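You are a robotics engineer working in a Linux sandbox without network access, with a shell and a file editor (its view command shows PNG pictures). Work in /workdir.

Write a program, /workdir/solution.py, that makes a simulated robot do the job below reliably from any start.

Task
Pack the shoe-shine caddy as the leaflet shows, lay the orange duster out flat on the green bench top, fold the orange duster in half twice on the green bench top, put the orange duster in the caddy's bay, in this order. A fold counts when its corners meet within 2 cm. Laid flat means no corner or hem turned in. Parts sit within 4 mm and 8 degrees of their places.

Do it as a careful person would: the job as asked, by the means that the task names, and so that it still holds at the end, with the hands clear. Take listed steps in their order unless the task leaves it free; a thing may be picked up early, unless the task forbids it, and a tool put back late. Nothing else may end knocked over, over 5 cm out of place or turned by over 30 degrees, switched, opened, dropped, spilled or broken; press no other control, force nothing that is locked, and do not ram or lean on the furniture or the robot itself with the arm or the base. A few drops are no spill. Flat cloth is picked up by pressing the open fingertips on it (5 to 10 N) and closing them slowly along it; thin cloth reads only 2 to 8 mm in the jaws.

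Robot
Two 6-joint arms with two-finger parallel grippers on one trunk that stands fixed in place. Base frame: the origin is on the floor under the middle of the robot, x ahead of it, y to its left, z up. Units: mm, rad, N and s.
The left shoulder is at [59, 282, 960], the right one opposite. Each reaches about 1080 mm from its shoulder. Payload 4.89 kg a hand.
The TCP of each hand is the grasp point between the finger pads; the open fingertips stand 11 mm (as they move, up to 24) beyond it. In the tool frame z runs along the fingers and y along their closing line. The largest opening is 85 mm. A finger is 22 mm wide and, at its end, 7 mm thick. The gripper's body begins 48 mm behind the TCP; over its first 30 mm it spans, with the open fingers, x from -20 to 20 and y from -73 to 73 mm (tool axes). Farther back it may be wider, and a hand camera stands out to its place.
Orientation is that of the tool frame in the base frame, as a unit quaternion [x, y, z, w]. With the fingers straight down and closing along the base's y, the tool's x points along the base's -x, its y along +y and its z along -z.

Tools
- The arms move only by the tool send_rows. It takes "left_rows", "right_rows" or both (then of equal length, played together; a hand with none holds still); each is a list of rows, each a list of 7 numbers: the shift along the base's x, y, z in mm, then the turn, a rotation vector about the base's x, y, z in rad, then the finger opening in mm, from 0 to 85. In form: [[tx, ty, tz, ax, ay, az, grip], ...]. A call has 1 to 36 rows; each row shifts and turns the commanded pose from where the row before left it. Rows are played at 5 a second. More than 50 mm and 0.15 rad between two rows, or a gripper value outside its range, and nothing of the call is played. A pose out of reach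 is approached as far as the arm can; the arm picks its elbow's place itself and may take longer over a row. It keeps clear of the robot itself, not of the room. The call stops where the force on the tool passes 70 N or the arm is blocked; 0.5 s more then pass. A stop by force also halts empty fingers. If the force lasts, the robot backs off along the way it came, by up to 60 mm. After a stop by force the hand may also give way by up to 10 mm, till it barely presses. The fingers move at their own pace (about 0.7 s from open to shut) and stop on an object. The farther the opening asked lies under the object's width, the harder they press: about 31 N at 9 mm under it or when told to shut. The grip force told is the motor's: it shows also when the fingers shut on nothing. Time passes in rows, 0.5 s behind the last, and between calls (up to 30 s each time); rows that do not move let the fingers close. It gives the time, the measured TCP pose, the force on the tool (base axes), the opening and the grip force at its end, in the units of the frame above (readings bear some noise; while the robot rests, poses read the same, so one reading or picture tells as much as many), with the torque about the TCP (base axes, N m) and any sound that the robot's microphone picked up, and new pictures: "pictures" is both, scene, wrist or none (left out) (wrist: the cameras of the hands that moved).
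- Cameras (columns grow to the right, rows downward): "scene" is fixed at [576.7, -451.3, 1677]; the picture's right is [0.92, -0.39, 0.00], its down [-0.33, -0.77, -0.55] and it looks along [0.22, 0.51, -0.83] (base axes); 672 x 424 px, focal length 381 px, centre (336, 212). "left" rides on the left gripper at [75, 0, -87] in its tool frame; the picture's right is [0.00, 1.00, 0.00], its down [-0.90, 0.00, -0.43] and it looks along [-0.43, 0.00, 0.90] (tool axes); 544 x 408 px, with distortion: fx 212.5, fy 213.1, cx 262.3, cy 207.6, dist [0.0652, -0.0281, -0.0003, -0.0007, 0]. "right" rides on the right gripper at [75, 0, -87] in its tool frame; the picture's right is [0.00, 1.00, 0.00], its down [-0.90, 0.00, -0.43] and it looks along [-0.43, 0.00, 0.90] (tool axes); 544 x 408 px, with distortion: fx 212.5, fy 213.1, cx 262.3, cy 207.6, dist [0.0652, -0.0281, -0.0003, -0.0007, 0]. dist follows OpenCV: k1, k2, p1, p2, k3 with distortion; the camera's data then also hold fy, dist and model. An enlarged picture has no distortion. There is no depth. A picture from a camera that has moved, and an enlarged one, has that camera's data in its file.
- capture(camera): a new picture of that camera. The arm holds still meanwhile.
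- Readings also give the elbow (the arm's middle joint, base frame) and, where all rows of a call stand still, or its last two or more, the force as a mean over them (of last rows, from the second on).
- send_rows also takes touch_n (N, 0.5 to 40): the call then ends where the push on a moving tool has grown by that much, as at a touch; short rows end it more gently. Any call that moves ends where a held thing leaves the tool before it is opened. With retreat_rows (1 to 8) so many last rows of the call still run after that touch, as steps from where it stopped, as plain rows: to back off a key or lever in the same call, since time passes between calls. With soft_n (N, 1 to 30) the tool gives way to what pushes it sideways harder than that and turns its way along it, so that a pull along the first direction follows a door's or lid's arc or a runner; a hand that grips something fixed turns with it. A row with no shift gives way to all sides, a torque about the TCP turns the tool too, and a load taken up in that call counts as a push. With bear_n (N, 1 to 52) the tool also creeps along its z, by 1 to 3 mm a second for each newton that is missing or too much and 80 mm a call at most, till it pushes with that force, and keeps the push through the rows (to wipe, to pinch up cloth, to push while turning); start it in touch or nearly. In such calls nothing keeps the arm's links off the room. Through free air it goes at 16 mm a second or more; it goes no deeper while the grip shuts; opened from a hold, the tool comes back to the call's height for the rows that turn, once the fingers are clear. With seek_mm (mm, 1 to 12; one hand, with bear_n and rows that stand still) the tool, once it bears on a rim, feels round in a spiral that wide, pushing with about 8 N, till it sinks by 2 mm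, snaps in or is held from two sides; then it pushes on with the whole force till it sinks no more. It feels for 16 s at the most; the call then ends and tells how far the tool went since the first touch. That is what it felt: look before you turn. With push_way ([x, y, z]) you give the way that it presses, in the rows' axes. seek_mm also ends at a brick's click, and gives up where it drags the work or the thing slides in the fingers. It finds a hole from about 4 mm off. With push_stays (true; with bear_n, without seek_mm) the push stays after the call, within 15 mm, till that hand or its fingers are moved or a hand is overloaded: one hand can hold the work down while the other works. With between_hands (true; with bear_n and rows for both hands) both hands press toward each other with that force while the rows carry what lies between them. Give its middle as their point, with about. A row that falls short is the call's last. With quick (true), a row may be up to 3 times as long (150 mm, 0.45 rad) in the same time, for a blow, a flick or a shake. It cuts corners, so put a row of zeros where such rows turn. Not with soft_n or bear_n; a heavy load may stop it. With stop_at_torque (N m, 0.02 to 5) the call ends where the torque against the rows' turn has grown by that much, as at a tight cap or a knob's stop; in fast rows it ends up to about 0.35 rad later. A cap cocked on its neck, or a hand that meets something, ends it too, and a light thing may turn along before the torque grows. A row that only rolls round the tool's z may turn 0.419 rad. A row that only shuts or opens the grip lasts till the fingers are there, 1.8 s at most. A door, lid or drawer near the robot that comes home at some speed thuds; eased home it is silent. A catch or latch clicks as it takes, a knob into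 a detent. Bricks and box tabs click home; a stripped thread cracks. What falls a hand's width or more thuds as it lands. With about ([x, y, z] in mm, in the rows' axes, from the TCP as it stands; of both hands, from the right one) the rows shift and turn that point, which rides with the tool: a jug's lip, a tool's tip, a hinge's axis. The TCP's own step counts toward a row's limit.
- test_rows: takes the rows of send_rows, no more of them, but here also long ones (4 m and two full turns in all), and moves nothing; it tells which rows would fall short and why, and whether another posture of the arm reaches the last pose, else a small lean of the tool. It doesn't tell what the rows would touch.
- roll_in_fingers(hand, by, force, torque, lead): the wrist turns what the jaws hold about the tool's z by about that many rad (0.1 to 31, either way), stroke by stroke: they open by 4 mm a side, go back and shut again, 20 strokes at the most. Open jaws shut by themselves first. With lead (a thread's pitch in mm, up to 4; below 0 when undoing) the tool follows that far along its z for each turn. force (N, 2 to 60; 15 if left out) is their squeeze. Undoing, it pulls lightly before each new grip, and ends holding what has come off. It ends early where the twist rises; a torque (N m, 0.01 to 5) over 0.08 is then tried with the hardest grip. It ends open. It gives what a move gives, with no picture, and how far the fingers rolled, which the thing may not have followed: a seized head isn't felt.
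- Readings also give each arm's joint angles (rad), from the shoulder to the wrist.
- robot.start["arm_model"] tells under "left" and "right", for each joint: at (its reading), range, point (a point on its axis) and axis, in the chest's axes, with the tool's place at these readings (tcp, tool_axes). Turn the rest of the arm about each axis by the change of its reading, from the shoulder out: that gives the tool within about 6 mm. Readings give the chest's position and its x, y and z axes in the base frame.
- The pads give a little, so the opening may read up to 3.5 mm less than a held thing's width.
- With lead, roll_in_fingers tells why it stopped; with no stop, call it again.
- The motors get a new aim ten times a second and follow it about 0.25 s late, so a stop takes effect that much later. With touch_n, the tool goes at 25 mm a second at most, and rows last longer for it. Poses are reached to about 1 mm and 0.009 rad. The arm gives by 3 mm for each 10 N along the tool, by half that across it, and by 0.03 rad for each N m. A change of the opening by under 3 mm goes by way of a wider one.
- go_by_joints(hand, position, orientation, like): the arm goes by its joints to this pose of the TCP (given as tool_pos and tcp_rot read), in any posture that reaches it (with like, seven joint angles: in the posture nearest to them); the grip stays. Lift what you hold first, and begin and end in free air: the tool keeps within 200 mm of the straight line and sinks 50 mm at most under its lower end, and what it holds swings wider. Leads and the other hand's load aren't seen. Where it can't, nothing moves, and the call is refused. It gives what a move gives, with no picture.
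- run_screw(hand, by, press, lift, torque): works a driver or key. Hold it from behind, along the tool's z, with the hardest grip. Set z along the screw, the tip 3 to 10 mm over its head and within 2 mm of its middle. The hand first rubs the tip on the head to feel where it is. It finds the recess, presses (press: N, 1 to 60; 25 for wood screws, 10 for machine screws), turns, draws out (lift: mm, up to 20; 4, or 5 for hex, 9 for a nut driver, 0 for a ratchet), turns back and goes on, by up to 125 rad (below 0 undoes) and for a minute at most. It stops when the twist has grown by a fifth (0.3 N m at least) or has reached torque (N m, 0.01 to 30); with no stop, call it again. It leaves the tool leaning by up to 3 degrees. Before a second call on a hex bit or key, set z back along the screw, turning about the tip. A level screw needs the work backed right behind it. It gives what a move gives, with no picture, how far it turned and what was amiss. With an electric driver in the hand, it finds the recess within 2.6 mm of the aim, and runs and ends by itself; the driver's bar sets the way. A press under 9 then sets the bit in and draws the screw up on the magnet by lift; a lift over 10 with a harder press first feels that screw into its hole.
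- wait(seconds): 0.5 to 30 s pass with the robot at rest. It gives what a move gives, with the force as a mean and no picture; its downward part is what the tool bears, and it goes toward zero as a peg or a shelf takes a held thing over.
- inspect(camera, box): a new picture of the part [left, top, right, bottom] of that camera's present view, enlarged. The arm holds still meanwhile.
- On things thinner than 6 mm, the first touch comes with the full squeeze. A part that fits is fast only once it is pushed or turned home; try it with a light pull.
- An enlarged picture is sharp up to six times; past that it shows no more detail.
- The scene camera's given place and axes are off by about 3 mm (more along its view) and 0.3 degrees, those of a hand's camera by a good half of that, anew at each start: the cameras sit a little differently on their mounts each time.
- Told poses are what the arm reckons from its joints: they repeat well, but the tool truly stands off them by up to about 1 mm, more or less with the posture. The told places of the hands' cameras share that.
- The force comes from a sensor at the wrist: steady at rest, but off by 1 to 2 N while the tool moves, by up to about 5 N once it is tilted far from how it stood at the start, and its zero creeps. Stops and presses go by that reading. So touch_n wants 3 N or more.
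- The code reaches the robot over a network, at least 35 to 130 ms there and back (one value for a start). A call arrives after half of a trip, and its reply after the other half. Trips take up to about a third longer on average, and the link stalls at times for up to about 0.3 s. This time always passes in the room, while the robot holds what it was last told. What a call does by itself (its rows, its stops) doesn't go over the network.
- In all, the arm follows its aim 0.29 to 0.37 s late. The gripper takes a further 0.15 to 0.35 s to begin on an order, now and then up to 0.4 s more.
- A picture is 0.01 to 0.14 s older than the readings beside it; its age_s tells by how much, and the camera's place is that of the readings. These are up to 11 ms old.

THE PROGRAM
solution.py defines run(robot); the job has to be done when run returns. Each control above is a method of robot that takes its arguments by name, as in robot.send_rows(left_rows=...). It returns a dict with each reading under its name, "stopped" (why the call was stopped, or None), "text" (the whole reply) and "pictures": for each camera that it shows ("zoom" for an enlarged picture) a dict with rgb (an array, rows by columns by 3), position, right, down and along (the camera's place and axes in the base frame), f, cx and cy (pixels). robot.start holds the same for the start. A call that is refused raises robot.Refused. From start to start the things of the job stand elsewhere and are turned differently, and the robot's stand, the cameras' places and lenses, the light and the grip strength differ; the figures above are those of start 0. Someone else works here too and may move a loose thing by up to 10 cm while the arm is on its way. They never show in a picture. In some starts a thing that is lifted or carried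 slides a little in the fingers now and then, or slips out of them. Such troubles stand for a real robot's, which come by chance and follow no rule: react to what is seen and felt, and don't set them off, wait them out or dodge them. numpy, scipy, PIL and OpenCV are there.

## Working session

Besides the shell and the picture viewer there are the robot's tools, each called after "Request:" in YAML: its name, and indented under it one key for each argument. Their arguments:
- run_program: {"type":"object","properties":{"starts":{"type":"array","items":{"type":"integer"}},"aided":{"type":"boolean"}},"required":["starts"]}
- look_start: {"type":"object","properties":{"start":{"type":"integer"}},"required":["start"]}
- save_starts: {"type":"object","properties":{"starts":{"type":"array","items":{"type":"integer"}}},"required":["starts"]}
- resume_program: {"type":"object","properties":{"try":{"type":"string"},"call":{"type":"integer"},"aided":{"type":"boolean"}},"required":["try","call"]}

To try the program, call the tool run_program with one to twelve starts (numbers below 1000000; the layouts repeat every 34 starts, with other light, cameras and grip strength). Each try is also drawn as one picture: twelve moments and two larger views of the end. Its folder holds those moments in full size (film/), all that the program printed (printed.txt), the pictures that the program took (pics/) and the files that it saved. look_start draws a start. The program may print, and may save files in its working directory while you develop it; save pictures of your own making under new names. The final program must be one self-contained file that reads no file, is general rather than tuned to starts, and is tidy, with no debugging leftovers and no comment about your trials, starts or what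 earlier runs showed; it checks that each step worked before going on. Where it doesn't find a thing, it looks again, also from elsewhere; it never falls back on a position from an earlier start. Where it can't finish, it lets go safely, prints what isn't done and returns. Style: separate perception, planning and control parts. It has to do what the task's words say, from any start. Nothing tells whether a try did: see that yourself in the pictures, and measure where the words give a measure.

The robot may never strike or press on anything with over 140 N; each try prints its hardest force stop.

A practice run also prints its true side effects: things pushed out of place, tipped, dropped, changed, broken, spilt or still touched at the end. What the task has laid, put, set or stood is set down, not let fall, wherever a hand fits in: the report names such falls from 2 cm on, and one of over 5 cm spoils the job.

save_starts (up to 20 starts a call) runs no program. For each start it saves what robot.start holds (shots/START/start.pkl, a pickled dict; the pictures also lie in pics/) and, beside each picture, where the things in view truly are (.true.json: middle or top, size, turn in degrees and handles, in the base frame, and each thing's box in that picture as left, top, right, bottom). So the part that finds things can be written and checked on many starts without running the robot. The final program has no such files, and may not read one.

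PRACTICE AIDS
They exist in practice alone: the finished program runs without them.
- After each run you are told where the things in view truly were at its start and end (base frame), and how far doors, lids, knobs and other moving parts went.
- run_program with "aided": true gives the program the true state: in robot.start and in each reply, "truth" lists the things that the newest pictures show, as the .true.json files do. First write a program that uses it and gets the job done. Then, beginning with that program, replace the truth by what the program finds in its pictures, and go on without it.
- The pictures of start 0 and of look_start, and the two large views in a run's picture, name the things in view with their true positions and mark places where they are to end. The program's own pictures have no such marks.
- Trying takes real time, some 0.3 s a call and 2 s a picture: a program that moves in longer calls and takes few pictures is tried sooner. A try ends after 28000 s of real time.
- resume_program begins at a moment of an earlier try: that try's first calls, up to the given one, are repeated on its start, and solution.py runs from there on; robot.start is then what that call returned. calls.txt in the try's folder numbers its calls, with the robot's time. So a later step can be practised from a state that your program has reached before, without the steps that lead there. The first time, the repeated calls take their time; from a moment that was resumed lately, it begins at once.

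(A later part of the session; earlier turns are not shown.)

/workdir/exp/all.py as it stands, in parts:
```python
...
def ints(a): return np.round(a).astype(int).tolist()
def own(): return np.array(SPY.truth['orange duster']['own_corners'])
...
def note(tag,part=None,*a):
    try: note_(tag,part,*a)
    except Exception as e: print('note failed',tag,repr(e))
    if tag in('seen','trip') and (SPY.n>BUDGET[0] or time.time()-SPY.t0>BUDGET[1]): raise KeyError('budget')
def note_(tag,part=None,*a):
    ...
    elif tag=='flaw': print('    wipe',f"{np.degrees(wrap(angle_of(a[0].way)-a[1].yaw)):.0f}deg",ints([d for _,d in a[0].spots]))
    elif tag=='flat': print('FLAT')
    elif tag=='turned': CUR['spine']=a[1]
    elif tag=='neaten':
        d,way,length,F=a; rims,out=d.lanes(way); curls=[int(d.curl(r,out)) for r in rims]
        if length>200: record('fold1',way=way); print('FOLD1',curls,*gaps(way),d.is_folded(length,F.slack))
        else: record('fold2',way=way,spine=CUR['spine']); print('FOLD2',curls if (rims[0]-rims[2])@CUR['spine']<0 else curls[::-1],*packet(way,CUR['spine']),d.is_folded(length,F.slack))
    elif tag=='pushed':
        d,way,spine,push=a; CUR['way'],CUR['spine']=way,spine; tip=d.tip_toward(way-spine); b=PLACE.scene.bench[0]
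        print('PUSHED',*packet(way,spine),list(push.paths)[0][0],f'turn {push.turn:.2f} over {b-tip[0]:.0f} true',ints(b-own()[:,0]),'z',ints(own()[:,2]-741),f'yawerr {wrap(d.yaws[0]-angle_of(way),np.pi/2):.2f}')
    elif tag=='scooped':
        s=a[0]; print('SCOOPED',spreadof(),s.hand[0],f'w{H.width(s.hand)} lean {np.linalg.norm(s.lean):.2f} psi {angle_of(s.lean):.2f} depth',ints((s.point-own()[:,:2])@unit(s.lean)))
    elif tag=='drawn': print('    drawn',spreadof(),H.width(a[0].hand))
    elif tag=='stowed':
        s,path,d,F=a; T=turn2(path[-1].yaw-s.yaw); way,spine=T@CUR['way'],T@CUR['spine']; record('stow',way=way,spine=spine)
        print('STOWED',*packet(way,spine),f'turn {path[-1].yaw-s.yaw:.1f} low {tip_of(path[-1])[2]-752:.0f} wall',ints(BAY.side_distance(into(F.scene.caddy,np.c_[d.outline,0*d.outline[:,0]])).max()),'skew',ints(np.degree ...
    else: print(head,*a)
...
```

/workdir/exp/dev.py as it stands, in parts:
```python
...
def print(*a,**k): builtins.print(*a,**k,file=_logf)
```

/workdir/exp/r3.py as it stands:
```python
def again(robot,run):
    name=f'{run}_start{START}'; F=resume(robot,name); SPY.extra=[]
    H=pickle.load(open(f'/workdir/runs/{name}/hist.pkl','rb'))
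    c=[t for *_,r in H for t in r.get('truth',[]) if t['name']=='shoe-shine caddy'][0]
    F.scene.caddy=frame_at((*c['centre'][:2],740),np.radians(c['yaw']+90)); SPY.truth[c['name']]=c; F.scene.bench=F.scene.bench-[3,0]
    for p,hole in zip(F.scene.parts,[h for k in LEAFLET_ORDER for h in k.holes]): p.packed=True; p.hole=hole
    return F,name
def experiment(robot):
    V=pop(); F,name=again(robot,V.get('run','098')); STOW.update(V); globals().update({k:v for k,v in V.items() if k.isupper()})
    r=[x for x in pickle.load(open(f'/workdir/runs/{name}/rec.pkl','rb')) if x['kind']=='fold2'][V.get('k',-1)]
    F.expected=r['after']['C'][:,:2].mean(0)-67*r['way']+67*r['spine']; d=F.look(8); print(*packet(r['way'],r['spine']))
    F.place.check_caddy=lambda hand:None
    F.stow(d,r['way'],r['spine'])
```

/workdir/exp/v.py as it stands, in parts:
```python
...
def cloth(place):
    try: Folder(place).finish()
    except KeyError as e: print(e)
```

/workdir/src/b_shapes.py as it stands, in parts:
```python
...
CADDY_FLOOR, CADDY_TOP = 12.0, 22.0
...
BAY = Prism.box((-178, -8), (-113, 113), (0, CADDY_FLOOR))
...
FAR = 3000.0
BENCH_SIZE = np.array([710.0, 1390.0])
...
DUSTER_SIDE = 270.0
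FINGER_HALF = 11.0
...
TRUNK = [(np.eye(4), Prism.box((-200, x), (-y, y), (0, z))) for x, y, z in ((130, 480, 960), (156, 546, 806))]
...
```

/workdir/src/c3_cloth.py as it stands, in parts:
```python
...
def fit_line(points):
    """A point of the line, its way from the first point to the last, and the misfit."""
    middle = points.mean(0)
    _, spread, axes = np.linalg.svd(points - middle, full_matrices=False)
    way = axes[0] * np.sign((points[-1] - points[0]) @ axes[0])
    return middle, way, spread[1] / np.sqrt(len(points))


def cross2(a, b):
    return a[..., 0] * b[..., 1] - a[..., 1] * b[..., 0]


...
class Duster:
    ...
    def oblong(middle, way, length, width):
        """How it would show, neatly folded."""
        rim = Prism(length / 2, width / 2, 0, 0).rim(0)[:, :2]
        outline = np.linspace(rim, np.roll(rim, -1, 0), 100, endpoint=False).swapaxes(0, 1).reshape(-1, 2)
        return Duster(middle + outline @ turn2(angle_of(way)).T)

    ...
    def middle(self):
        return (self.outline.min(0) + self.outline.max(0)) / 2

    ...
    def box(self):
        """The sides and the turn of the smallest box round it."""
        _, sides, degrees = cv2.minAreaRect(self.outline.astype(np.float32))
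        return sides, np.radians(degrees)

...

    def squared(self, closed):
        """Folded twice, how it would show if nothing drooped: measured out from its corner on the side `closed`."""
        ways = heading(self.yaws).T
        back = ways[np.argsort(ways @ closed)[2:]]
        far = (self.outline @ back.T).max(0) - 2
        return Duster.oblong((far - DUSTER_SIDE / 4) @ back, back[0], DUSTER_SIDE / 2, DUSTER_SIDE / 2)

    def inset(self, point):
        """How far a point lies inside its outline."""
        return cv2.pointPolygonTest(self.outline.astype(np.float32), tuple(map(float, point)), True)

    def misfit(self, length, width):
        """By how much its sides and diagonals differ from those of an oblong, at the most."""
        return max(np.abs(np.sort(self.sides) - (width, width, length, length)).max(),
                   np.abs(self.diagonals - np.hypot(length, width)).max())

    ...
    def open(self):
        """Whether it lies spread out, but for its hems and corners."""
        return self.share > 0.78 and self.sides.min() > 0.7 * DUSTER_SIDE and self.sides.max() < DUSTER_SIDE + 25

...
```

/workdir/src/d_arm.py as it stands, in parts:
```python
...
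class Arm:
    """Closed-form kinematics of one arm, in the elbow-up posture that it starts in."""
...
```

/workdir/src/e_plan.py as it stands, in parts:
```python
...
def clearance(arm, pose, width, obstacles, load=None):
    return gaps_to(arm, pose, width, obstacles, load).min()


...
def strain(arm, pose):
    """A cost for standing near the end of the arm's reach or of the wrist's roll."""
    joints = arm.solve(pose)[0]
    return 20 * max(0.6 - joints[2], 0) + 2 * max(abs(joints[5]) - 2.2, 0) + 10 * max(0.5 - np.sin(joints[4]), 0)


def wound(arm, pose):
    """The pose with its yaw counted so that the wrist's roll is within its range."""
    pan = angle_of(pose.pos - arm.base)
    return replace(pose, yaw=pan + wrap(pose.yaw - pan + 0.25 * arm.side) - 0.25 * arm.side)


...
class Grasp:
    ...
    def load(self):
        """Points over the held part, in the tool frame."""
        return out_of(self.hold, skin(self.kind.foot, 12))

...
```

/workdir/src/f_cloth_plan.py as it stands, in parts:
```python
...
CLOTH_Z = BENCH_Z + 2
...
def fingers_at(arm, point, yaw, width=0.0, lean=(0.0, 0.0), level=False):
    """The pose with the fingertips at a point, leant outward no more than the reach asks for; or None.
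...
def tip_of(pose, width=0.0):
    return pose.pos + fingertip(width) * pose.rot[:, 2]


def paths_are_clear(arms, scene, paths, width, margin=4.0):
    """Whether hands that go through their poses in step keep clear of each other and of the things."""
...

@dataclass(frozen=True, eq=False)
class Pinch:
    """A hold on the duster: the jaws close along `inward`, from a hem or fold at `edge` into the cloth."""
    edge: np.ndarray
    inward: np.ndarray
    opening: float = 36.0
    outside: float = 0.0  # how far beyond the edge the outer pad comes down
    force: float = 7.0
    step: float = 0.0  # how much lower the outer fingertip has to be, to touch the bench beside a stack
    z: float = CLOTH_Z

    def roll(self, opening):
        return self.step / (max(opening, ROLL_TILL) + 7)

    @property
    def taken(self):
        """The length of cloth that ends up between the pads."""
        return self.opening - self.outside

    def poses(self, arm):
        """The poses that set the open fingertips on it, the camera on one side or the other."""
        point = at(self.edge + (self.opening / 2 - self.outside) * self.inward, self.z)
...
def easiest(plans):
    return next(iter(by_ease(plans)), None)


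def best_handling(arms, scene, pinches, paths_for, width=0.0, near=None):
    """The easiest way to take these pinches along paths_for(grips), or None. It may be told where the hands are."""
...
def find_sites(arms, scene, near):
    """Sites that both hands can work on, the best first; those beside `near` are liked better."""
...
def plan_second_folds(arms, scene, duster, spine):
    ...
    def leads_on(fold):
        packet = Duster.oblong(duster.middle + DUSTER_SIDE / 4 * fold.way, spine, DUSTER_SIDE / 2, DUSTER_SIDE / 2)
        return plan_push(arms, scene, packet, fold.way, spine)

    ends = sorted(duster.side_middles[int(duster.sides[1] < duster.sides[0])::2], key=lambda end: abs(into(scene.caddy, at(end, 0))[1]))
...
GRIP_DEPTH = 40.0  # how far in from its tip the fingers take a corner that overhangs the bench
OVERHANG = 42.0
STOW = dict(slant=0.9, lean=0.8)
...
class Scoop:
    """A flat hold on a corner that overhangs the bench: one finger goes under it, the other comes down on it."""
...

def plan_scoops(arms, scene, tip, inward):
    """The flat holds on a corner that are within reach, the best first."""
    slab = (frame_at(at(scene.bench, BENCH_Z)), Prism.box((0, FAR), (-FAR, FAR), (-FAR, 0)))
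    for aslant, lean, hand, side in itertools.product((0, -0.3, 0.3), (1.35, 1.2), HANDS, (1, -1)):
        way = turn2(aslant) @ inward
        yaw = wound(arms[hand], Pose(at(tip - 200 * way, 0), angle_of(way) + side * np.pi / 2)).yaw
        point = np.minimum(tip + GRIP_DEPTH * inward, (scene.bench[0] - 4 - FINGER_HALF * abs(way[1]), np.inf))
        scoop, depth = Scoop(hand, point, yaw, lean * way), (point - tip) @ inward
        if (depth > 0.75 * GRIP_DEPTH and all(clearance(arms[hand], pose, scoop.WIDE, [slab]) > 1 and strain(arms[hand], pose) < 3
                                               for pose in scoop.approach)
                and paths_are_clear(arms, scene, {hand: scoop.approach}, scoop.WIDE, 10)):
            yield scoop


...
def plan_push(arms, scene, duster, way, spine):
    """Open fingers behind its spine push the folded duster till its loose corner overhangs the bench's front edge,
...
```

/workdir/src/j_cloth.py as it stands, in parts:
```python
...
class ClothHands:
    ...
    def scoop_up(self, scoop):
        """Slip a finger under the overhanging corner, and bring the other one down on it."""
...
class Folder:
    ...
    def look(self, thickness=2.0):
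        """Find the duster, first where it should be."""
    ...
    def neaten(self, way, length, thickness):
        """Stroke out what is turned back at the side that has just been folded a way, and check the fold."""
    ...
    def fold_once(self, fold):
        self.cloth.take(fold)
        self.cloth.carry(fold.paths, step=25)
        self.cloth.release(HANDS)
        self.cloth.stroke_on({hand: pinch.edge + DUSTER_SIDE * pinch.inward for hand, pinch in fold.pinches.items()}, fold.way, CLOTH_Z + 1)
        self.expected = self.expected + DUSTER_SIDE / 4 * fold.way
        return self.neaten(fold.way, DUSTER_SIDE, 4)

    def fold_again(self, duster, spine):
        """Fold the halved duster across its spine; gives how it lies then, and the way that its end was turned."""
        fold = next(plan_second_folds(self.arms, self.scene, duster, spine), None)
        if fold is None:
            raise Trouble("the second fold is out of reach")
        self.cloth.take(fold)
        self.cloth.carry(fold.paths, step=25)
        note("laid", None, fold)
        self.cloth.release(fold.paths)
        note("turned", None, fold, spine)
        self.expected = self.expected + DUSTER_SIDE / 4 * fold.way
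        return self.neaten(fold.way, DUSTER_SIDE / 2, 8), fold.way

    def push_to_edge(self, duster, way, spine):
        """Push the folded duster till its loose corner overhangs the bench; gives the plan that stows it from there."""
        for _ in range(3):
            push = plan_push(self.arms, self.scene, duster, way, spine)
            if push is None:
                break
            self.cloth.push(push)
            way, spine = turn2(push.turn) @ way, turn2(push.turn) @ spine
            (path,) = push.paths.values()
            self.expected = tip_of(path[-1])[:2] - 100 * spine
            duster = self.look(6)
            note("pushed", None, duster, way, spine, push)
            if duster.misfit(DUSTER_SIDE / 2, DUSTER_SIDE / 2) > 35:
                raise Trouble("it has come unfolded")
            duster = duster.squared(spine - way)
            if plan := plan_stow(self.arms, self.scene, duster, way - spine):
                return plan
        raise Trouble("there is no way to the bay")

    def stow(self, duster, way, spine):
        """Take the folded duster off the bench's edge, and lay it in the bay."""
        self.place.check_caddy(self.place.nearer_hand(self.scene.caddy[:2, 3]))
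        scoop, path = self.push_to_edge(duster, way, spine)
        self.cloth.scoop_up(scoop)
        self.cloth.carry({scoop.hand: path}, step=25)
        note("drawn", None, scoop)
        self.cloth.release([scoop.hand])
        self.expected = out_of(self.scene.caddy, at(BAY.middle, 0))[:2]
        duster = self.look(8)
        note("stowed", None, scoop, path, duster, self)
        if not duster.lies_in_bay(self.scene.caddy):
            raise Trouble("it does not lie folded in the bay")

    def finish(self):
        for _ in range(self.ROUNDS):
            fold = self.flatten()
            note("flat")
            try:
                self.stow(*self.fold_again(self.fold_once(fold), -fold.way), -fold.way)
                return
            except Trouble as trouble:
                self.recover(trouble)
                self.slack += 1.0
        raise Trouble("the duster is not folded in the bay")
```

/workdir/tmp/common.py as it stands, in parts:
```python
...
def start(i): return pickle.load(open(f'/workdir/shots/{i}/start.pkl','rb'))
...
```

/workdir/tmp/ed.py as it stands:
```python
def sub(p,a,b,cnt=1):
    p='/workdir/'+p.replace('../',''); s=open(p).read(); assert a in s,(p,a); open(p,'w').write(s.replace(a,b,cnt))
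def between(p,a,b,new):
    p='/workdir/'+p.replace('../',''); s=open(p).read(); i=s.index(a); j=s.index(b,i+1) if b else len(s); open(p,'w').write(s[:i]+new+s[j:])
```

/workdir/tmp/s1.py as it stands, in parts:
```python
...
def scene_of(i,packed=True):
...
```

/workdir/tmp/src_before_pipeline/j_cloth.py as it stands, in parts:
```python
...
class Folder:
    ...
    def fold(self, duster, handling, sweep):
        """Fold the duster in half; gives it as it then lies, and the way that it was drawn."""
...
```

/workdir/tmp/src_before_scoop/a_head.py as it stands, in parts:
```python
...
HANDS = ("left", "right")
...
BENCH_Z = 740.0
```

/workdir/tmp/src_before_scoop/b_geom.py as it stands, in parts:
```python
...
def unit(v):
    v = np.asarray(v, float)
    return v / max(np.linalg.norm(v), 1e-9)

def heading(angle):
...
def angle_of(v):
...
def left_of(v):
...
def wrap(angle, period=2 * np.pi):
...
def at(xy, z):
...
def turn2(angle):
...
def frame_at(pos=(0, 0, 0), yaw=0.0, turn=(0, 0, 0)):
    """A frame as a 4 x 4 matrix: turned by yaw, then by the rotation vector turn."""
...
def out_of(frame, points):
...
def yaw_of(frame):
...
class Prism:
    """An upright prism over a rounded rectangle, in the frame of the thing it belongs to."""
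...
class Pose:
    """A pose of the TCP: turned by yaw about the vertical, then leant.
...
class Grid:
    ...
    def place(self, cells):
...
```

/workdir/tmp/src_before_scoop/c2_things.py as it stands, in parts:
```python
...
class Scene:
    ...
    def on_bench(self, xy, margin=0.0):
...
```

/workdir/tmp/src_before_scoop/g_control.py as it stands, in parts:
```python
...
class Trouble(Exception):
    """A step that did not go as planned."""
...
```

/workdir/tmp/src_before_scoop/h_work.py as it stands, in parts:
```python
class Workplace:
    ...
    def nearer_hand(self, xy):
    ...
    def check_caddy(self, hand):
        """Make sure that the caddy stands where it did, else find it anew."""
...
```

Request:
resume_program:
  try: "098_start205"
  call: 101
  aided: true

```text
start 205: the program ran to its end; ended at 317 s after 25 calls; force stops 0; side effects: none; picture: runs/109_start205/film.png
truly, at the start (base frame, mm): black wax tin middle [677.0, -275.0, 753.0], turned 169.0 degrees; brown wax tin middle [339.0, -584.0, 753.0], turned 58.0 degrees; cream wax tin middle [659.0, -384.0, 753.0], turned 124.0 degrees; black dauber middle [540.0, -263.0, 768.0], turned -1.0 degrees; brown dauber middle [447.0, -262.0, 768.0], turned -107.0 degrees; cream dauber middle [614.0, -275.0, 768.0], turned 22.0 degrees; blue cream pot middle [555.0, -454.0, 763.0], turned -143.0 degrees; red cream pot middle [333.0, -419.0, 763.0], turned -132.0 degrees; black buffing brush middle [359.0, -297.0, 758.0], turned 46.0 degrees; brown buffing brush middle [423.0, -402.0, 758.0], turned 7.0 degrees; orange duster middle [448.0, 146.0, 758.0], its own corners [[555.0, 169.0, 784.0], [494.0, 78.0, 742.0], [459.0, 98.0, 761.0], [400.0, 259.0,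 747.0]], 30% lying open; green bench top top [630.0, 0.0, 740.0], turned -90.0 degrees; caddy's bay top [402.0, -110.0, 752.0], turned -90.0 degrees; shoe-shine caddy middle [495.0, -110.0, 758.0], turned -90.0 degrees; leaflet middle [841.0, -80.0, 873.0], turned -87.0 degrees
truly, at the end (base frame, mm): black wax tin middle [677.0, -275.0, 753.0], turned 169.0 degrees; brown wax tin middle [339.0, -584.0, 753.0], turned 58.0 degrees; cream wax tin middle [659.0, -384.0, 753.0], turned 124.0 degrees; black dauber middle [540.0, -263.0, 768.0], turned -1.0 degrees; brown dauber middle [447.0, -262.0, 768.0], turned -107.0 degrees; cream dauber middle [614.0, -275.0, 768.0], turned 22.0 degrees; blue cream pot middle [555.0, -454.0, 763.0], turned -143.0 degrees; red cream pot middle [333.0, -419.0, 763.0], turned -132.0 degrees; black buffing brush middle [359.0, -297.0, 758.0], turned 46.0 degrees; brown buffing brush middle [423.0, -402.0, 758.0], turned 7.0 degrees; orange duster middle [407.0, -96.0, 758.0], its own corners [[333.0, -49.0, 757.0], [334.0, -40.0, 757.0], [336.0, -39.0, 756.0], [336.0, -39.0, 754.0]], 26% lying open; green bench top top [630.0, 0.0, 740.0], turned -90.0 degrees; caddy's bay top [402.0, -110.0, 752.0], turned -90.0 degrees; shoe-shine caddy middle [495.0, -110.0, 758.0], turned -90.0 degrees
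```

```bash
cd /workdir; cat runs/109*/dev.txt | cut -c1-220
```

```text
VARIANT dict()
[1 245 r2] seen  0.26/0.27 [136, 136, 131, 134, 190, 189] box [139, 141] top 760.0 
SPREAD 9 xy 8 [[-2, 3, 1], [-1, 4, 2], [-8, 2, 3]]
[7 264 r26] seen  0.26/0.27 [133, 131, 133, 135, 187, 189] box [139, 140] top 755.0 
PUSHED SPREAD 8 xy 7 [[-1, 2, 2], [0, 2, 4], [-7, 1, 4]] l turn 0.26 over 29 true [29, 28, 28, 30] z [0, 0, -2, -4] yawerr 0.17
[13 278 r40] seen  0.23/0.25 [119, 121, 133, 135, 182, 176] box [136, 140] top 756.0 
PUSHED SPREAD 8 xy 8 [[-1, 0, 2], [-7, -1, 3], [1, -1, 4]] l turn -0.17 over 24 true [27, 26, 25, 25] z [-24, -23, -25, -27] yawerr 0.20
SCOOPED SPREAD 6 xy 6 l w4.3 lean 1.35 psi -1.06 depth [31, 34, 32, 29]
    drawn SPREAD 6 xy 6 4.3
[25 317 r109] seen  0.24/0.26 [134, 118, 132, 131, 178, 187] box [139, 137] top 779.0 
STOWED SPREAD 11 xy 10 [[0, 0, 2], [-1, -2, 3], [-10, -1, 3]] turn -0.0 low 34 wall -4 skew 6 True
real 108.86218881607056
```

View /workdir/runs/109_start205/film.png

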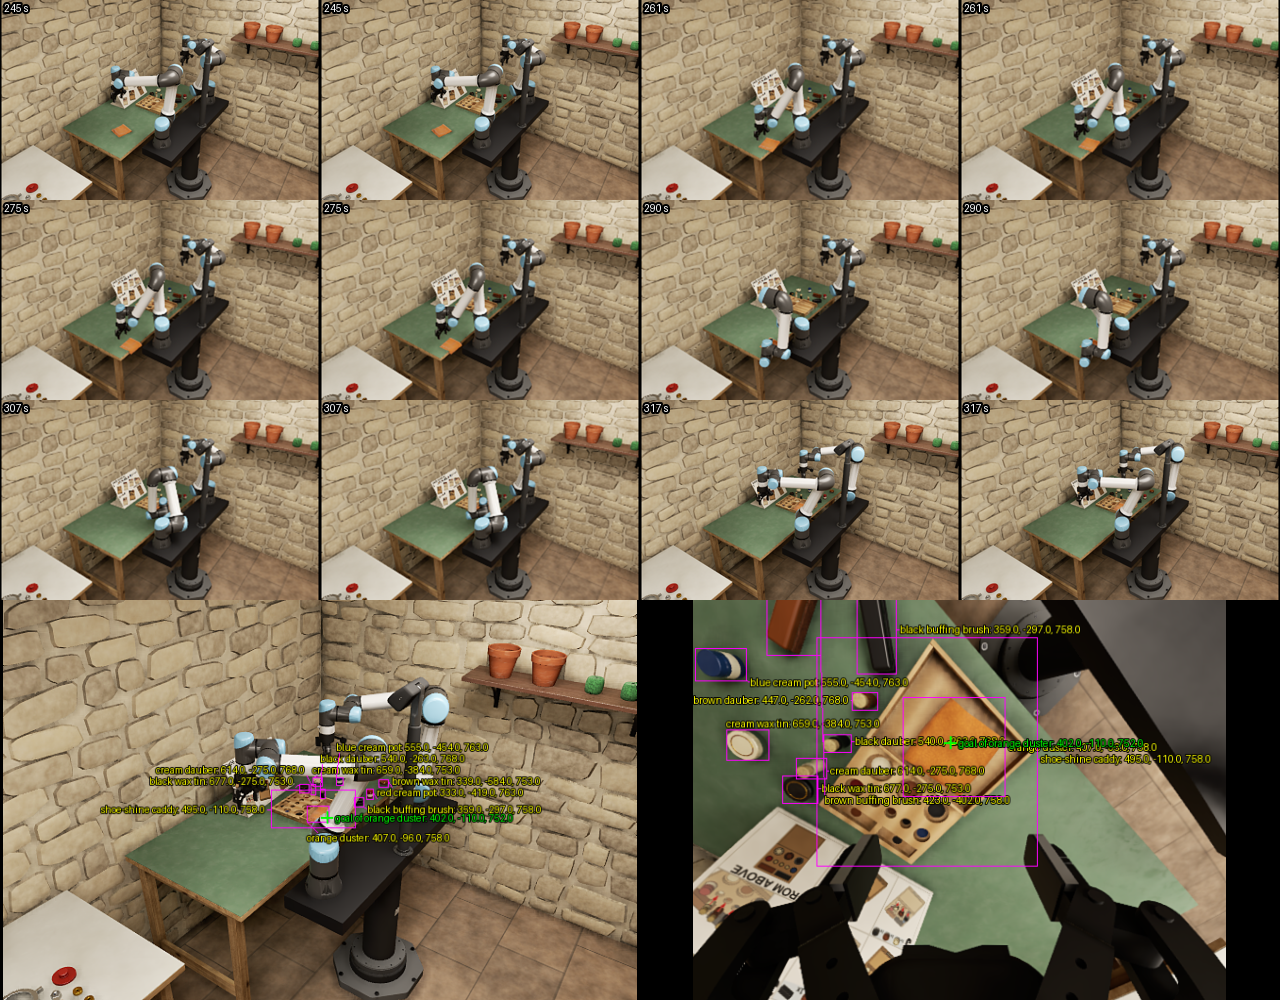

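```bash
cd /workdir; ls runs/109_start205/pics | tail -5; python3 tmp/tr.py 109_start205 14 25 | cut -c1-250; python3 - <<'E'
import cv2,glob
f=sorted(glob.glob('/workdir/runs/109_start205/pics/*.png'))
im=[cv2.imread(x) for x in f[-3:]]
import numpy as np
cv2.imwrite('/workdir/tmp/a.png',np.hstack([cv2.resize(i,(640,480)) for i in im[1:]]))
E
```

```text
140_zoom.png
147_zoom.json
147_zoom.png
161_zoom.json
161_zoom.png
14 send_rows {'l': (17, array([ -77.,   70., -230.]), np.float64(85.0))} {} None l [228.2, 618.9, 842.3] F[-1.3, 1.4, -2.1] w85.0 [[245.0, 586.0, 717.0], [246.0, 594.0, 718.0], [247.0, 592.0, 716.0], [247.0, 593.0, 714.0]]
15 send_rows {'l': (6, array([   0.,   -1., -102.]), np.float64(85.0))} {} None l [228.0, 617.9, 739.8] F[-2.1, 0.9, -2.6] w85.0 [[245.0, 586.0, 717.0], [246.0, 594.0, 718.0], [247.0, 592.0, 716.0], [247.0, 593.0, 714.0]]
16 send_rows {'l': (13, array([ 30., -53.,  52.]), np.float64(85.0))} {'touch_n': 8} None l [258.2, 565.5, 792.4] F[-2.4, 1.1, -1.7] w85.0 [[241.0, 588.0, 762.0], [243.0, 594.0, 765.0], [245.0, 591.0, 763.0], [248.0, 592.0, 758.0]]
17 send_rows {'l': (9, array([-10.,  18., -35.]), np.float64(8.0))} {} None l [247.4, 583.6, 758.1] F[-1.5, 1.7, -2.7] w7.0 [[242.0, 590.0, 762.0], [244.0, 595.0, 762.0], [246.0, 594.0, 760.0], [246.0, 591.0, 757.0]]
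18 send_rows {'l': (1, array([0., 0., 0.]), np.float64(0.0))} {} None l [247.4, 583.6, 758.1] F[-1.6, 1.2, -2.4] w4.3 [[242.0, 590.0, 761.0], [244.0, 595.0, 761.0], [246.0, 594.0, 760.0], [247.0, 591.0, 758.0]]
19 send_rows {'l': (36, array([ 172., -592.,  237.]), np.float64(0.0))} {} None l [418.6, -9.4, 996.2] F[-1.2, 1.5, -2.2] w4.3 [[416.0, -5.0, 1003.0], [418.0, 0.0, 1005.0], [420.0, 0.0, 1002.0], [419.0, -2.0, 1000.0]]
20 send_rows {'l': (19, array([ -68.,  -47., -193.]), np.float64(0.0))} {} None l [350.7, -56.6, 803.0] F[-1.2, 1.7, -1.3] w4.3 [[348.0, -53.0, 809.0], [350.0, -48.0, 812.0], [352.0, -48.0, 809.0], [351.0, -49.0, 807.0]]
21 send_rows {'l': (2, array([0., 0., 0.]), np.float64(27.0))} {} None l [350.7, -56.7, 803.0] F[-0.7, 1.0, -0.9] w27.3 [[353.0, -52.0, 804.0], [356.0, -44.0, 803.0], [357.0, -44.0, 800.0], [356.0, -44.0, 797.0]]
22 send_rows {'l': (3, array([-17.,  32.,  35.]), np.float64(27.0))} {} None l [334.2, -25.1, 837.9] F[-0.3, 0.6, -1.1] w27.3 [[333.0, -49.0, 757.0], [334.0, -40.0, 757.0], [336.0, -39.0, 756.0], [336.0, -39.0, 754.0]]
23 send_rows {'l': (19, array([ 56., 505., 282.]), np.float64(85.0))} {} None l [389.9, 480.4, 1119.7] F[-0.2, 0.2, 0.8] w85.0 [[333.0, -49.0, 757.0], [334.0, -40.0, 757.0], [336.0, -39.0, 756.0], [336.0, -39.0, 754.0]]
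24 send_rows {'r': (9, array([ 18., 375., -48.]), np.float64(85.0))} {} None r [407.3, -104.7, 1072.2] F[-1.0, 0.5, 0.2] w83.9 [[333.0, -49.0, 757.0], [334.0, -40.0, 757.0], [336.0, -39.0, 756.0], [336.0, -39.0, 754.0]]
25 inspect {} {} None [[333.0, -49.0, 757.0], [334.0, -40.0, 757.0], [336.0, -39.0, 756.0], [336.0, -39.0, 754.0]]
```

View /workdir/tmp/a.png

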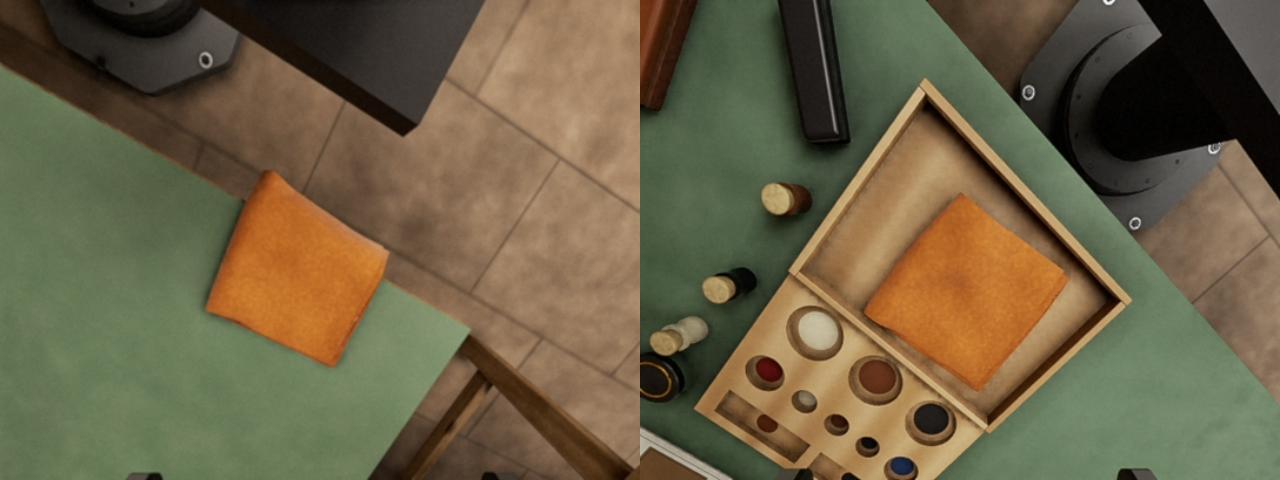

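```bash
cd /workdir; python3 - <<'E'
import pickle,glob,collections
c=collections.Counter()
for f in sorted(glob.glob('runs/09[0-9]*/rec.pkl')+glob.glob('runs/10[0-5]*/rec.pkl')):
    try: R=pickle.load(open(f,'rb'))
    except Exception as e: continue
    for r in R:
        if r['kind']=='fold1':
            c[r['way'][0]>0]+=1
            if r['way'][0]>0: print(f,r['way'])
        if r['kind']=='fold2': c['f2',bool(r['way'][1]*r['after']['C'][0,1]>0)]+=1
print(c)
E
for i in 0 1 2 3 4 5 6 7 8 9 10 11 12 13 14 15 16 17 18 19; do python3 - <<E
import json
T={}
for c in ('scene','left','right'):
    for t in json.load(open(f'/workdir/shots/$i/pics/000_{c}.true.json'))['things']: T[t['name']]=t
print($i,T['green bench top']['top'][:2],T.get('orange duster',{}).get('centre'))
E
done
```

```text
runs/090_start68/rec.pkl [0.98386192 0.17892937]
runs/090_start68/rec.pkl [0.98386192 0.17892937]
runs/090_start68/rec.pkl [0.98053075 0.19636562]
runs/090_start68/rec.pkl [0.98053075 0.19636562]
Counter({('f2', True): 64, np.False_: 59, ('f2', False): 6, np.True_: 4})
0 [980.0, 200.0] [845.0, 373.0, 761.0]
1 [630.0, 0.0] [448.0, 146.0, 758.0]
2 [930.0, 100.0] [789.0, 240.0, 755.0]
3 [780.0, 50.0] [575.0, 273.0, 760.0]
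4 [730.0, 100.0] [626.0, 339.0, 758.0]
5 [880.0, 50.0] [729.0, 315.0, 752.0]
6 [580.0, 150.0] [396.0, 398.0, 759.0]
7 [830.0, 50.0] [666.0, 179.0, 759.0]
8 [930.0, 200.0] [687.0, 423.0, 758.0]
9 [630.0, 100.0] [512.0, 252.0, 758.0]
10 [830.0, 100.0] [632.0, 310.0, 759.0]
11 [980.0, 0.0] [775.0, 155.0, 757.0]
12 [580.0, 150.0] [383.0, 338.0, 761.0]
13 [930.0, 150.0] [786.0, 364.0, 753.0]
14 [880.0, 100.0] [736.0, 262.0, 757.0]
15 [930.0, 50.0] [743.0, 287.0, 753.0]
16 [780.0, 50.0] [644.0, 205.0, 761.0]
17 [780.0, 150.0] [651.0, 388.0, 758.0]
18 [930.0, 100.0] [758.0, 338.0, 756.0]
19 [830.0, 100.0] [702.0, 319.0, 757.0]
```

```bash
cd /workdir/tmp; cp -r ../src src_scoop1; python3 - <<'E'
from ed import *
between('src/c3_cloth.py','    def squared(self, closed):','    def inset(self, point):','''    def as_packet(self, folds):
        """How it lies, folded twice with its folds facing about these ways.
        It is measured out from the corner where they meet, as the other ones may droop."""
        corner = (self.outline @ folds.sum(0)).argmax()
        sides = (self.outline[(corner + sense * np.arange(15, 100)) % len(self.outline)] for sense in (-1, 1))
        inward = sum(fit_line(side)[1] for side in sides)
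        folds = folds @ turn2(angle_of(-inward) - angle_of(folds.sum(0))).T
        return Packet(((self.outline @ folds.T).max(0) - 2 - DUSTER_SIDE / 4) @ folds, folds)

''')
sub('src/c3_cloth.py','''@dataclass
class Duster:''','''@dataclass(frozen=True, eq=False)
class Packet:
    """The duster folded twice."""
    middle: np.ndarray
    folds: np.ndarray  # the ways from its middle to its first fold and to its second

    @property
    def corners(self):
        """The loose corner, where the duster's own four meet, and the three others."""
        return self.middle + DUSTER_SIDE / 4 * np.array([(-1, -1), (-1, 1), (1, 1), (1, -1)]) @ self.folds

    @property
    def inward(self):
        return unit(self.folds.sum(0))

    def moved(self, turn, shift):
        return Packet(self.middle + shift, self.folds @ turn2(turn).T)


@dataclass
class Duster:''')
sub('src/f_cloth_plan.py','''        packet = Duster.oblong(duster.middle + DUSTER_SIDE / 4 * fold.way, spine, DUSTER_SIDE / 2, DUSTER_SIDE / 2)
        return plan_push(arms, scene, packet, fold.way, spine)
''','''        along = left_of(fold.way) * np.sign(left_of(fold.way) @ spine)
        return plan_next_push(arms, scene, Packet(duster.middle + DUSTER_SIDE / 4 * fold.way, np.array([along, -fold.way])))
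''')
between('src/f_cloth_plan.py','def plan_scoops(',None,'''def plan_scoops(arms, scene, packet):
    """The flat holds on the loose corner that are within reach, the best first."""
    slab = (frame_at(at(scene.bench, BENCH_Z)), Prism.box((0, FAR), (-FAR, FAR), (-FAR, 0)))
    tip, inward = packet.corners[0], packet.inward
    for aslant, lean, hand, side in itertools.product((0, -0.3, 0.3), (1.35, 1.2), HANDS, (1, -1)):
        arm, way = arms[hand], turn2(aslant) @ inward
        yaw = wound(arm, Pose(at(tip - 200 * way, 0), angle_of(way) + side * np.pi / 2)).yaw
        point = np.minimum(tip + GRIP_DEPTH * inward, (scene.bench[0] - 4 - FINGER_HALF * abs(way[1]), np.inf))
        scoop = Scoop(hand, point, yaw, lean * way)
        if ((point - tip) @ inward > 0.75 * GRIP_DEPTH
                and all(clearance(arm, pose, scoop.WIDE, [slab, *TRUNK]) > 1 and strain(arm, pose) < 3 for pose in scoop.approach)
                and paths_are_clear(arms, scene, {hand: scoop.approach}, scoop.WIDE, 10)):
            yield scoop


def plan_stow(arms, scene, packet):
    """Take the packet by its loose corner, which overhangs the bench.
    Gives that hold, and the poses that carry it to the bay and draw it out there, square to the walls; or None."""
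    inward, hanging = packet.inward, DUSTER_SIDE / np.sqrt(2) - GRIP_DEPTH

    def path(scoop, turn, low):
        end = out_of(scene.caddy, at(BAY.middle, 0))[:2] + turn2(turn) @ (scoop.point - packet.middle)
        draw = [at(end + STOW["slant"] * min(height - low, hanging) * turn2(turn) @ inward, BENCH_Z + CADDY_FLOOR + height)
                for height in (hanging + 75, hanging + 9, hanging / 2, low)]
        lift = [at(scoop.point + ahead * hanging * inward, BENCH_Z + z) for ahead, z in ((0.05, 40), (0.5, hanging), (0.6, hanging + 90))]
        lean = STOW["lean"] * unit(scoop.lean)
        return [fingers_at(arms[scoop.hand], point, scoop.yaw + share * turn, lean=turn2(share * turn) @ lean)
                for point, share in zip([*lift, (lift[-1] + draw[0]) / 2, *draw], (0, 0, 0, 0.5, 1, 1, 1, 1))]

    turns = sorted(wrap(yaw_of(scene.caddy) + np.arange(4) * np.pi / 2 - angle_of(packet.folds[0])), key=abs)
    plans = ((scoop, path(scoop, turn, low)) for scoop in plan_scoops(arms, scene, packet) for turn in turns for low in (28, 34))
    return next(((scoop, poses) for scoop, poses in plans if paths_are_clear(arms, scene, {scoop.hand: poses}, 27)
                 and max(strain(arms[scoop.hand], pose) for pose in poses) < 3), None)


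@dataclass
class Push:
    """Two open fingers behind one of its folds turn the packet about its middle and shift it."""
    packet: Packet
    behind: np.ndarray
    turn: float
    shift: np.ndarray

    OPENING = 80.0

    @property
    def result(self):
        return self.packet.moved(self.turn, self.shift)

    @property
    def askew(self):
        """How far from between the fingers the push has to bear, for the packet to follow them."""
        slips = wrap(angle_of(self.shift) - angle_of(-self.behind) - np.array([0, self.turn]))
        twist = 0.15 * DUSTER_SIDE ** 2 / 4 * self.turn / np.linalg.norm(self.shift)
        return (np.abs(DUSTER_SIDE / 4 * np.sin(slips) + twist) / np.maximum(np.cos(slips), 0.01)).max()

    def handling(self, arms, scene):
        """The easiest way to do it, or None."""
        def point(share, back):
            return (self.packet.middle + share * self.shift
                    + (DUSTER_SIDE / 4 + FINGER_HALF + back) * turn2(share * self.turn) @ self.behind)

        def paths_for(grips):
            stations = [(share, 0, 0) for share in np.linspace(0, 1, 7)] + [(1, 15, 0), (1, 20, 50)]
            return {hand: [fingers_at(arms[hand], at(point(share, back), CLOTH_Z + height), grip.yaw + share * self.turn,
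                                      self.OPENING, level=True) for share, back, height in stations]
                    for hand, grip in grips.items()}

        pinch = Pinch(point(0, 16), left_of(self.behind), self.OPENING, self.OPENING / 2)
        return easiest(best_handling(arms, scene, {hand: pinch}, paths_for) for hand in HANDS)


def plan_last_push(arms, scene, packet):
    """A push that leaves the loose corner overhanging the bench's front edge, at a spot from which
    the packet can be stowed even if it ends a little off; or None."""
    spine, pushes = packet.folds[0], []
    for lead, aside in itertools.product((0.5, 0.25, 0.0), np.arange(-150, 151, 25)):
        turn = wrap(lead * np.sign(cross2(*packet.folds[::-1])) - angle_of(spine))
        push = Push(packet, spine, turn, np.array([scene.bench[0] - OVERHANG - packet.moved(turn, 0).corners[0, 0], aside]))
        if push.askew < 32 and scene.on_bench(push.result.corners + (OVERHANG + 60, 0), 20).all():
            pushes.append((max(push.askew, 20) - 30 * lead + abs(aside) / 50, push))
    for _, push in sorted(pushes, key=lambda one: one[0]):
        inner = (-5, -15 * np.sign(push.result.middle[1]))
        if all(plan_stow(arms, scene, push.result.moved(off, inner)) for off in (0.08, -0.08)) and push.handling(arms, scene):
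            return push
    return None


def plan_next_push(arms, scene, packet):
    """The last push, or else one along the bench's edge after which that can be done; or None."""
    if last := plan_last_push(arms, scene, packet):
        return last
    pushes = (Push(packet, packet.folds[1], 0.0, -length * packet.folds[1]) for length in (60, 120, 180, 240))
    return next((push for push in pushes if plan_last_push(arms, scene, push.result.moved(0, 15 * packet.folds[1]))
                 and push.handling(arms, scene)), None)
''')
between('src/j_cloth.py','    def push_to_edge(','        self.cloth.scoop_up(scoop)','''    def push_to_edge(self, packet):
        """Push the packet till its loose corner overhangs the bench; gives the plan that stows it from there."""
        for _ in range(4):
            push = plan_next_push(self.arms, self.scene, packet)
            if push is None:
                break
            self.cloth.push(push.handling(self.arms, self.scene))
            self.expected = push.result.middle
            duster = self.look(6)
            packet = duster.as_packet(push.result.folds)
            note("pushed", None, duster, packet, push)
            if duster.misfit(DUSTER_SIDE / 2, DUSTER_SIDE / 2) > 35:
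                raise Trouble("it has come unfolded")
            if plan := plan_stow(self.arms, self.scene, packet):
                return plan
        raise Trouble("there is no way to the bay")

    def stow(self, packet):
        """Take the packet off the bench's edge, and lay it in the bay."""
        self.place.check_caddy(self.place.nearer_hand(self.scene.caddy[:2, 3]))
        scoop, path = self.push_to_edge(packet)
''')
sub('src/j_cloth.py','''gives how it lies then, and the way that its end was turned."""''','''gives the packet that it is then."""''')
sub('src/j_cloth.py','''        return self.neaten(fold.way, DUSTER_SIDE / 2, 8), fold.way''','''        along = left_of(fold.way) * np.sign(left_of(fold.way) @ spine)
        return self.neaten(fold.way, DUSTER_SIDE / 2, 8).as_packet(np.array([along, -fold.way]))''')
sub('src/j_cloth.py','''self.stow(*self.fold_again(self.fold_once(fold), -fold.way), -fold.way)''','''self.stow(self.fold_again(self.fold_once(fold), -fold.way))''')
between('exp/all.py',"        d,way,spine,push=a;","    elif tag=='scooped':","""        d,pk,push=a; spine,way=pk.folds[0],-pk.folds[1]; CUR['way'],CUR['spine']=way,spine; b=PLACE.scene.bench[0]; e=push.result
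        print('PUSHED',*packet(way,spine),f'turn {push.turn:.2f} by',ints(push.shift),'off',ints(pk.middle-e.middle),f'{wrap(angle_of(spine)-angle_of(e.folds[0])):.2f} over {b-pk.corners[0,0]:.0f} true',ints(b-own()[0,0]),'z',ints(own()[0,2]-741))
""")
sub('exp/r3.py',"F.stow(d,r['way'],r['spine'])","F.stow(d.as_packet(np.array([left_of(r['way'])*np.sign(left_of(r['way'])@r['spine']),-r['way']])))")
E
cat > site3.py <<'E'
from s1 import *
def chain(arms,sc,site):
    sp=heading(site.yaw); way=left_of(sp)*np.sign(site.middle[1]-sc.caddy[1,3]); pk=Packet(site.middle-67*sp+67*way,np.array([sp,-way])); out=''
    for _ in range(3):
        p=plan_next_push(arms,sc,pk)
        if not p: return out+' NO PUSH'
        pk=p.result; out+=f" push {p.turn:.2f} {p.shift.astype(int)}"
        k=plan_stow(arms,sc,pk)
        if k: q,path=k; return out+f" tip {pk.corners[0].astype(int)} {q.hand} psi {angle_of(q.lean):.2f} lean {np.linalg.norm(q.lean):.2f} turn {path[-1].yaw-q.yaw:.1f} low {tip_of(path[-1])[2]-752:.0f} lean {np.linalg.norm(path[-1].lean):.2f}"
    return out+' NO END'
if __name__=='__main__':
  for i in map(int,sys.argv[1:]):
    sc=scene_of(i); s=start(i); arms={h:Arm(s,h) for h in HANDS}; t0=time.time()
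    near=out_of(sc.caddy,(-30,290,0))[:2]; site=next(find_sites(arms,sc,near)); out=f"{i} {(sc.bench+BENCH_SIZE/2).astype(int)} site {site.middle.astype(int)} {site.yaw}"; t0=time.time()
    print(out+chain(arms,sc,site),f'{time.time()-t0:.1f}s',flush=True)
E
(python3 site3.py 0 1 2 3 4 5 6 7 8 9 & python3 site3.py 10 11 12 13 14 15 16 17 18 19; wait) 2>&1 | sort -n
```

```text
0 [980 200] site [ 835 -260] 0.25 NO PUSH 0.3s
1 [630   0] site [560 340] -0.25 push 0.00 [14 58] push 0.25 [-226   75] tip [233 622] left psi -0.79 lean 1.35 turn -1.6 low 34 lean 0.80 3.8s
2 [930 100] site [810 365] -0.5 push 0.75 [-168   50] tip [533 554] left psi -0.54 lean 1.35 turn -0.2 low 34 lean 0.80 0.3s
3 [780  50] site [635 315] -0.25 push 0.25 [-136   25] tip [383 488] left psi -1.09 lean 1.35 turn -3.1 low 35 lean 0.61 0.9s
4 [730 100] site [585 365] -0.25 push 0.25 [-136   25] tip [333 538] left psi -0.79 lean 1.35 turn 0.0 low 34 lean 0.80 0.6s
5 [880  50] site [760 315] -0.5 push 0.75 [-168   50] tip [482 504] left psi -0.84 lean 1.35 turn -0.2 low 34 lean 0.80 0.2s
6 [580 150] site [510 365] 0.0 NO PUSH 20.5s
7 [830  50] site [710 315] -0.5 push 0.75 [-168   50] tip [432 504] left psi -0.84 lean 1.35 turn -0.2 low 34 lean 0.80 0.3s
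8 [930 200] site [ 785 -260] 0.25 NO PUSH 0.2s
9 [630 100] site [560 365] -0.25 push 0.00 [14 58] push 0.25 [-226   50] tip [233 622] left psi -0.79 lean 1.35 turn -1.6 low 34 lean 0.80 3.6s
10 [830 100] site [710 365] -0.5 push 0.75 [-168   50] tip [432 554] left psi -0.54 lean 1.35 turn -0.2 low 34 lean 0.80 0.3s
11 [980   0] site [835 240] -0.25 push 0.50 [-121   25] tip [583 395] left psi -0.54 lean 1.35 turn -0.2 low 34 lean 0.80 0.2s
12 [580 150] site [ 560 -335] 0.25 NO PUSH 0.1s
13 [930 150] site [810 390] -0.5 push 0.75 [-168   50] tip [533 579] left psi -0.54 lean 1.35 turn -0.2 low 34 lean 0.80 0.3s
14 [880 100] site [760 365] -0.5 push 0.75 [-168   50] tip [482 554] left psi -0.54 lean 1.35 turn -0.2 low 34 lean 0.80 0.3s
15 [930  50] site [810 315] -0.5 push 0.75 [-168   50] tip [533 504] left psi -0.54 lean 1.35 turn -0.2 low 34 lean 0.80 0.2s
16 [780  50] site [635 315] -0.25 push 0.25 [-136   25] tip [383 488] left psi -1.09 lean 1.35 turn -3.1 low 35 lean 0.61 0.9s
17 [780 150] site [660 415] -0.5 push 0.75 [-168   50] tip [382 604] left psi -0.54 lean 1.35 turn -0.2 low 34 lean 0.80 0.3s
18 [930 100] site [810 365] -0.5 push 0.75 [-168   50] tip [533 554] left psi -0.54 lean 1.35 turn -0.2 low 34 lean 0.80 0.2s
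19 [830 100] site [710 365] -0.5 push 0.75 [-168   50] tip [432 554] left psi -0.54 lean 1.35 turn -0.2 low 34 lean 0.80 0.4s
```

```bash
cd /workdir/tmp; python3 - <<'E'
from ed import *
sub('src/f_cloth_plan.py','''    plans = ((scoop, path(scoop, turn, low)) for scoop in plan_scoops(arms, scene, packet) for turn in turns for low in (28, 34))
''','''    scoops = list(itertools.islice(plan_scoops(arms, scene, packet), 4))
    plans = ((scoop, path(scoop, turn, low)) for turn in turns for scoop in scoops for low in (28, 34))
''')
E
cat > eg2.py <<'E'
from s1 import *
for i in map(int,sys.argv[1:]):
    sc=scene_of(i); s=start(i); arms={h:Arm(s,h) for h in HANDS}; print(i,sc.bench)
    for lead in (-0.25,0,.25,.5,.78):
        out=f'{lead:5}'
        for y in range(500,800,30):
            pk=Packet(np.zeros(2),np.array([heading(lead),-left_of(heading(lead))])); pk=pk.moved(0,np.array([sc.bench[0]-42,y])-pk.corners[0])
            S=list(plan_scoops(arms,sc,pk)); k=S and plan_stow(arms,sc,pk)
            out+=f" {y}:{len(S)}"+(f"t{k[1][-1].yaw-k[0].yaw:4.1f}" if k else '     ')
        print(out,flush=True)
E
python3 eg2.py 6 & python3 eg2.py 9 > o9; wait; cat o9
```

```text
6 [ 225. -545.]
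-0.25 500:0      530:0      560:3      590:7      620:10      650:11      680:11      710:11t-2.9 740:11t-2.9 770:11t-2.9
    0 500:0      530:0      560:0      590:3      620:7      650:11      680:11t-3.1 710:11t-3.1 740:11t-3.1 770:11t-3.1
 0.25 500:0      530:0      560:0      590:3      620:6      650:8      680:12      710:12      740:12      770:12     
  0.5 500:0      530:0      560:0      590:0      620:4      650:8      680:8      710:12      740:12      770:12     
 0.78 500:0      530:0      560:0      590:0      620:0      650:4      680:8      710:8      740:8      770:12     
9 [ 275. -595.]
-0.25 500:0      530:2      560:5      590:7      620:10      650:11t-1.3 680:11t-1.3 710:11t-1.3 740:11t-1.3 770:11t-1.3
    0 500:0      530:0      560:2      590:5t 0.0 620:9t-1.6 650:11t-1.6 680:11t-1.6 710:11t-1.6 740:11t-1.6 770:11t-1.6
 0.25 500:0      530:0      560:0      590:3t-0.2 620:6t-0.2 650:10t-1.8 680:12t-1.8 710:12t-1.8 740:12t-1.8 770:12t-1.8
  0.5 500:0      530:0      560:0      590:2      620:6t-0.5 650:8      680:10t-2.1 710:12t-2.1 740:12t-2.1 770:12t-2.1
 0.78 500:0      530:0      560:0      590:0      620:2      650:4t-0.8 680:8      710:8t-2.4 740:8t-2.4 770:12t-2.4
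```

```bash
cd /workdir/tmp; python3 - <<'E'
from ed import *
between('src/f_cloth_plan.py','    def path(scoop, turn, low):','    turns = sorted(','''    def path(scoop, turn, low):
        arm, lean = arms[scoop.hand], STOW["lean"] * unit(scoop.lean)
        end = out_of(scene.caddy, at(BAY.middle, 0))[:2] + turn2(turn) @ (scoop.point - packet.middle)
        draw = [at(end + STOW["slant"] * min(height - low, hanging) * turn2(turn) @ inward, BENCH_Z + CADDY_FLOOR + height)
                for height in (hanging + 75, hanging + 9, hanging / 2, low)]
        lift = [at(scoop.point + ahead * hanging * inward, BENCH_Z + z) for ahead, z in ((0.05, 40), (0.5, hanging))]
        spokes = np.linspace(lift[-1], draw[0], 5)[:4, :2] - arm.base[:2]
        swing = [at(arm.base[:2] + max(np.linalg.norm(spoke), radius) * unit(spoke), draw[0][2])
                 for spoke, radius in zip(spokes, (330, 420, 450, 450))]
        return [fingers_at(arm, point, scoop.yaw + share * turn, lean=turn2(share * turn) @ lean)
                for point, share in zip(lift + swing + draw, (0, 0, 0, 0.3, 0.6, 0.9, 1, 1, 1, 1))]

''')
E
python3 eg2.py 6 & python3 eg2.py 9 > o9; wait; cat o9
```

```text
6 [ 225. -545.]
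-0.25 500:0      530:0      560:3      590:7      620:10      650:11      680:11      710:11t-1.3 740:11t-1.3 770:11t-1.3
    0 500:0      530:0      560:0      590:3      620:7      650:11      680:11t-1.6 710:11t-1.6 740:11t-1.6 770:11t-1.6
 0.25 500:0      530:0      560:0      590:3      620:6      650:8      680:12t-1.8 710:12t-1.8 740:12t-1.8 770:12t-1.8
  0.5 500:0      530:0      560:0      590:0      620:4      650:8t-2.1 680:8t-2.1 710:12t-2.1 740:12t-2.1 770:12t-2.1
 0.78 500:0      530:0      560:0      590:0      620:0      650:4      680:8      710:8t-2.4 740:8t-2.4 770:12t-2.4
9 [ 275. -595.]
-0.25 500:0      530:2      560:5      590:7      620:10      650:11t-1.3 680:11t-1.3 710:11t-1.3 740:11t-1.3 770:11t-1.3
    0 500:0      530:0      560:2      590:5t 0.0 620:9t-1.6 650:11t-1.6 680:11t-1.6 710:11t-1.6 740:11t-1.6 770:11t-1.6
 0.25 500:0      530:0      560:0      590:3t-0.2 620:6t-0.2 650:10t-1.8 680:12t-1.8 710:12t-1.8 740:12t-1.8 770:12t-1.8
  0.5 500:0      530:0      560:0      590:2      620:6t-0.5 650:8      680:10t-2.1 710:12t-2.1 740:12t-2.1 770:12t-2.1
 0.78 500:0      530:0      560:0      590:0      620:2      650:4t-0.8 680:8      710:8t-2.4 740:8t-2.4 770:12t-2.4
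```

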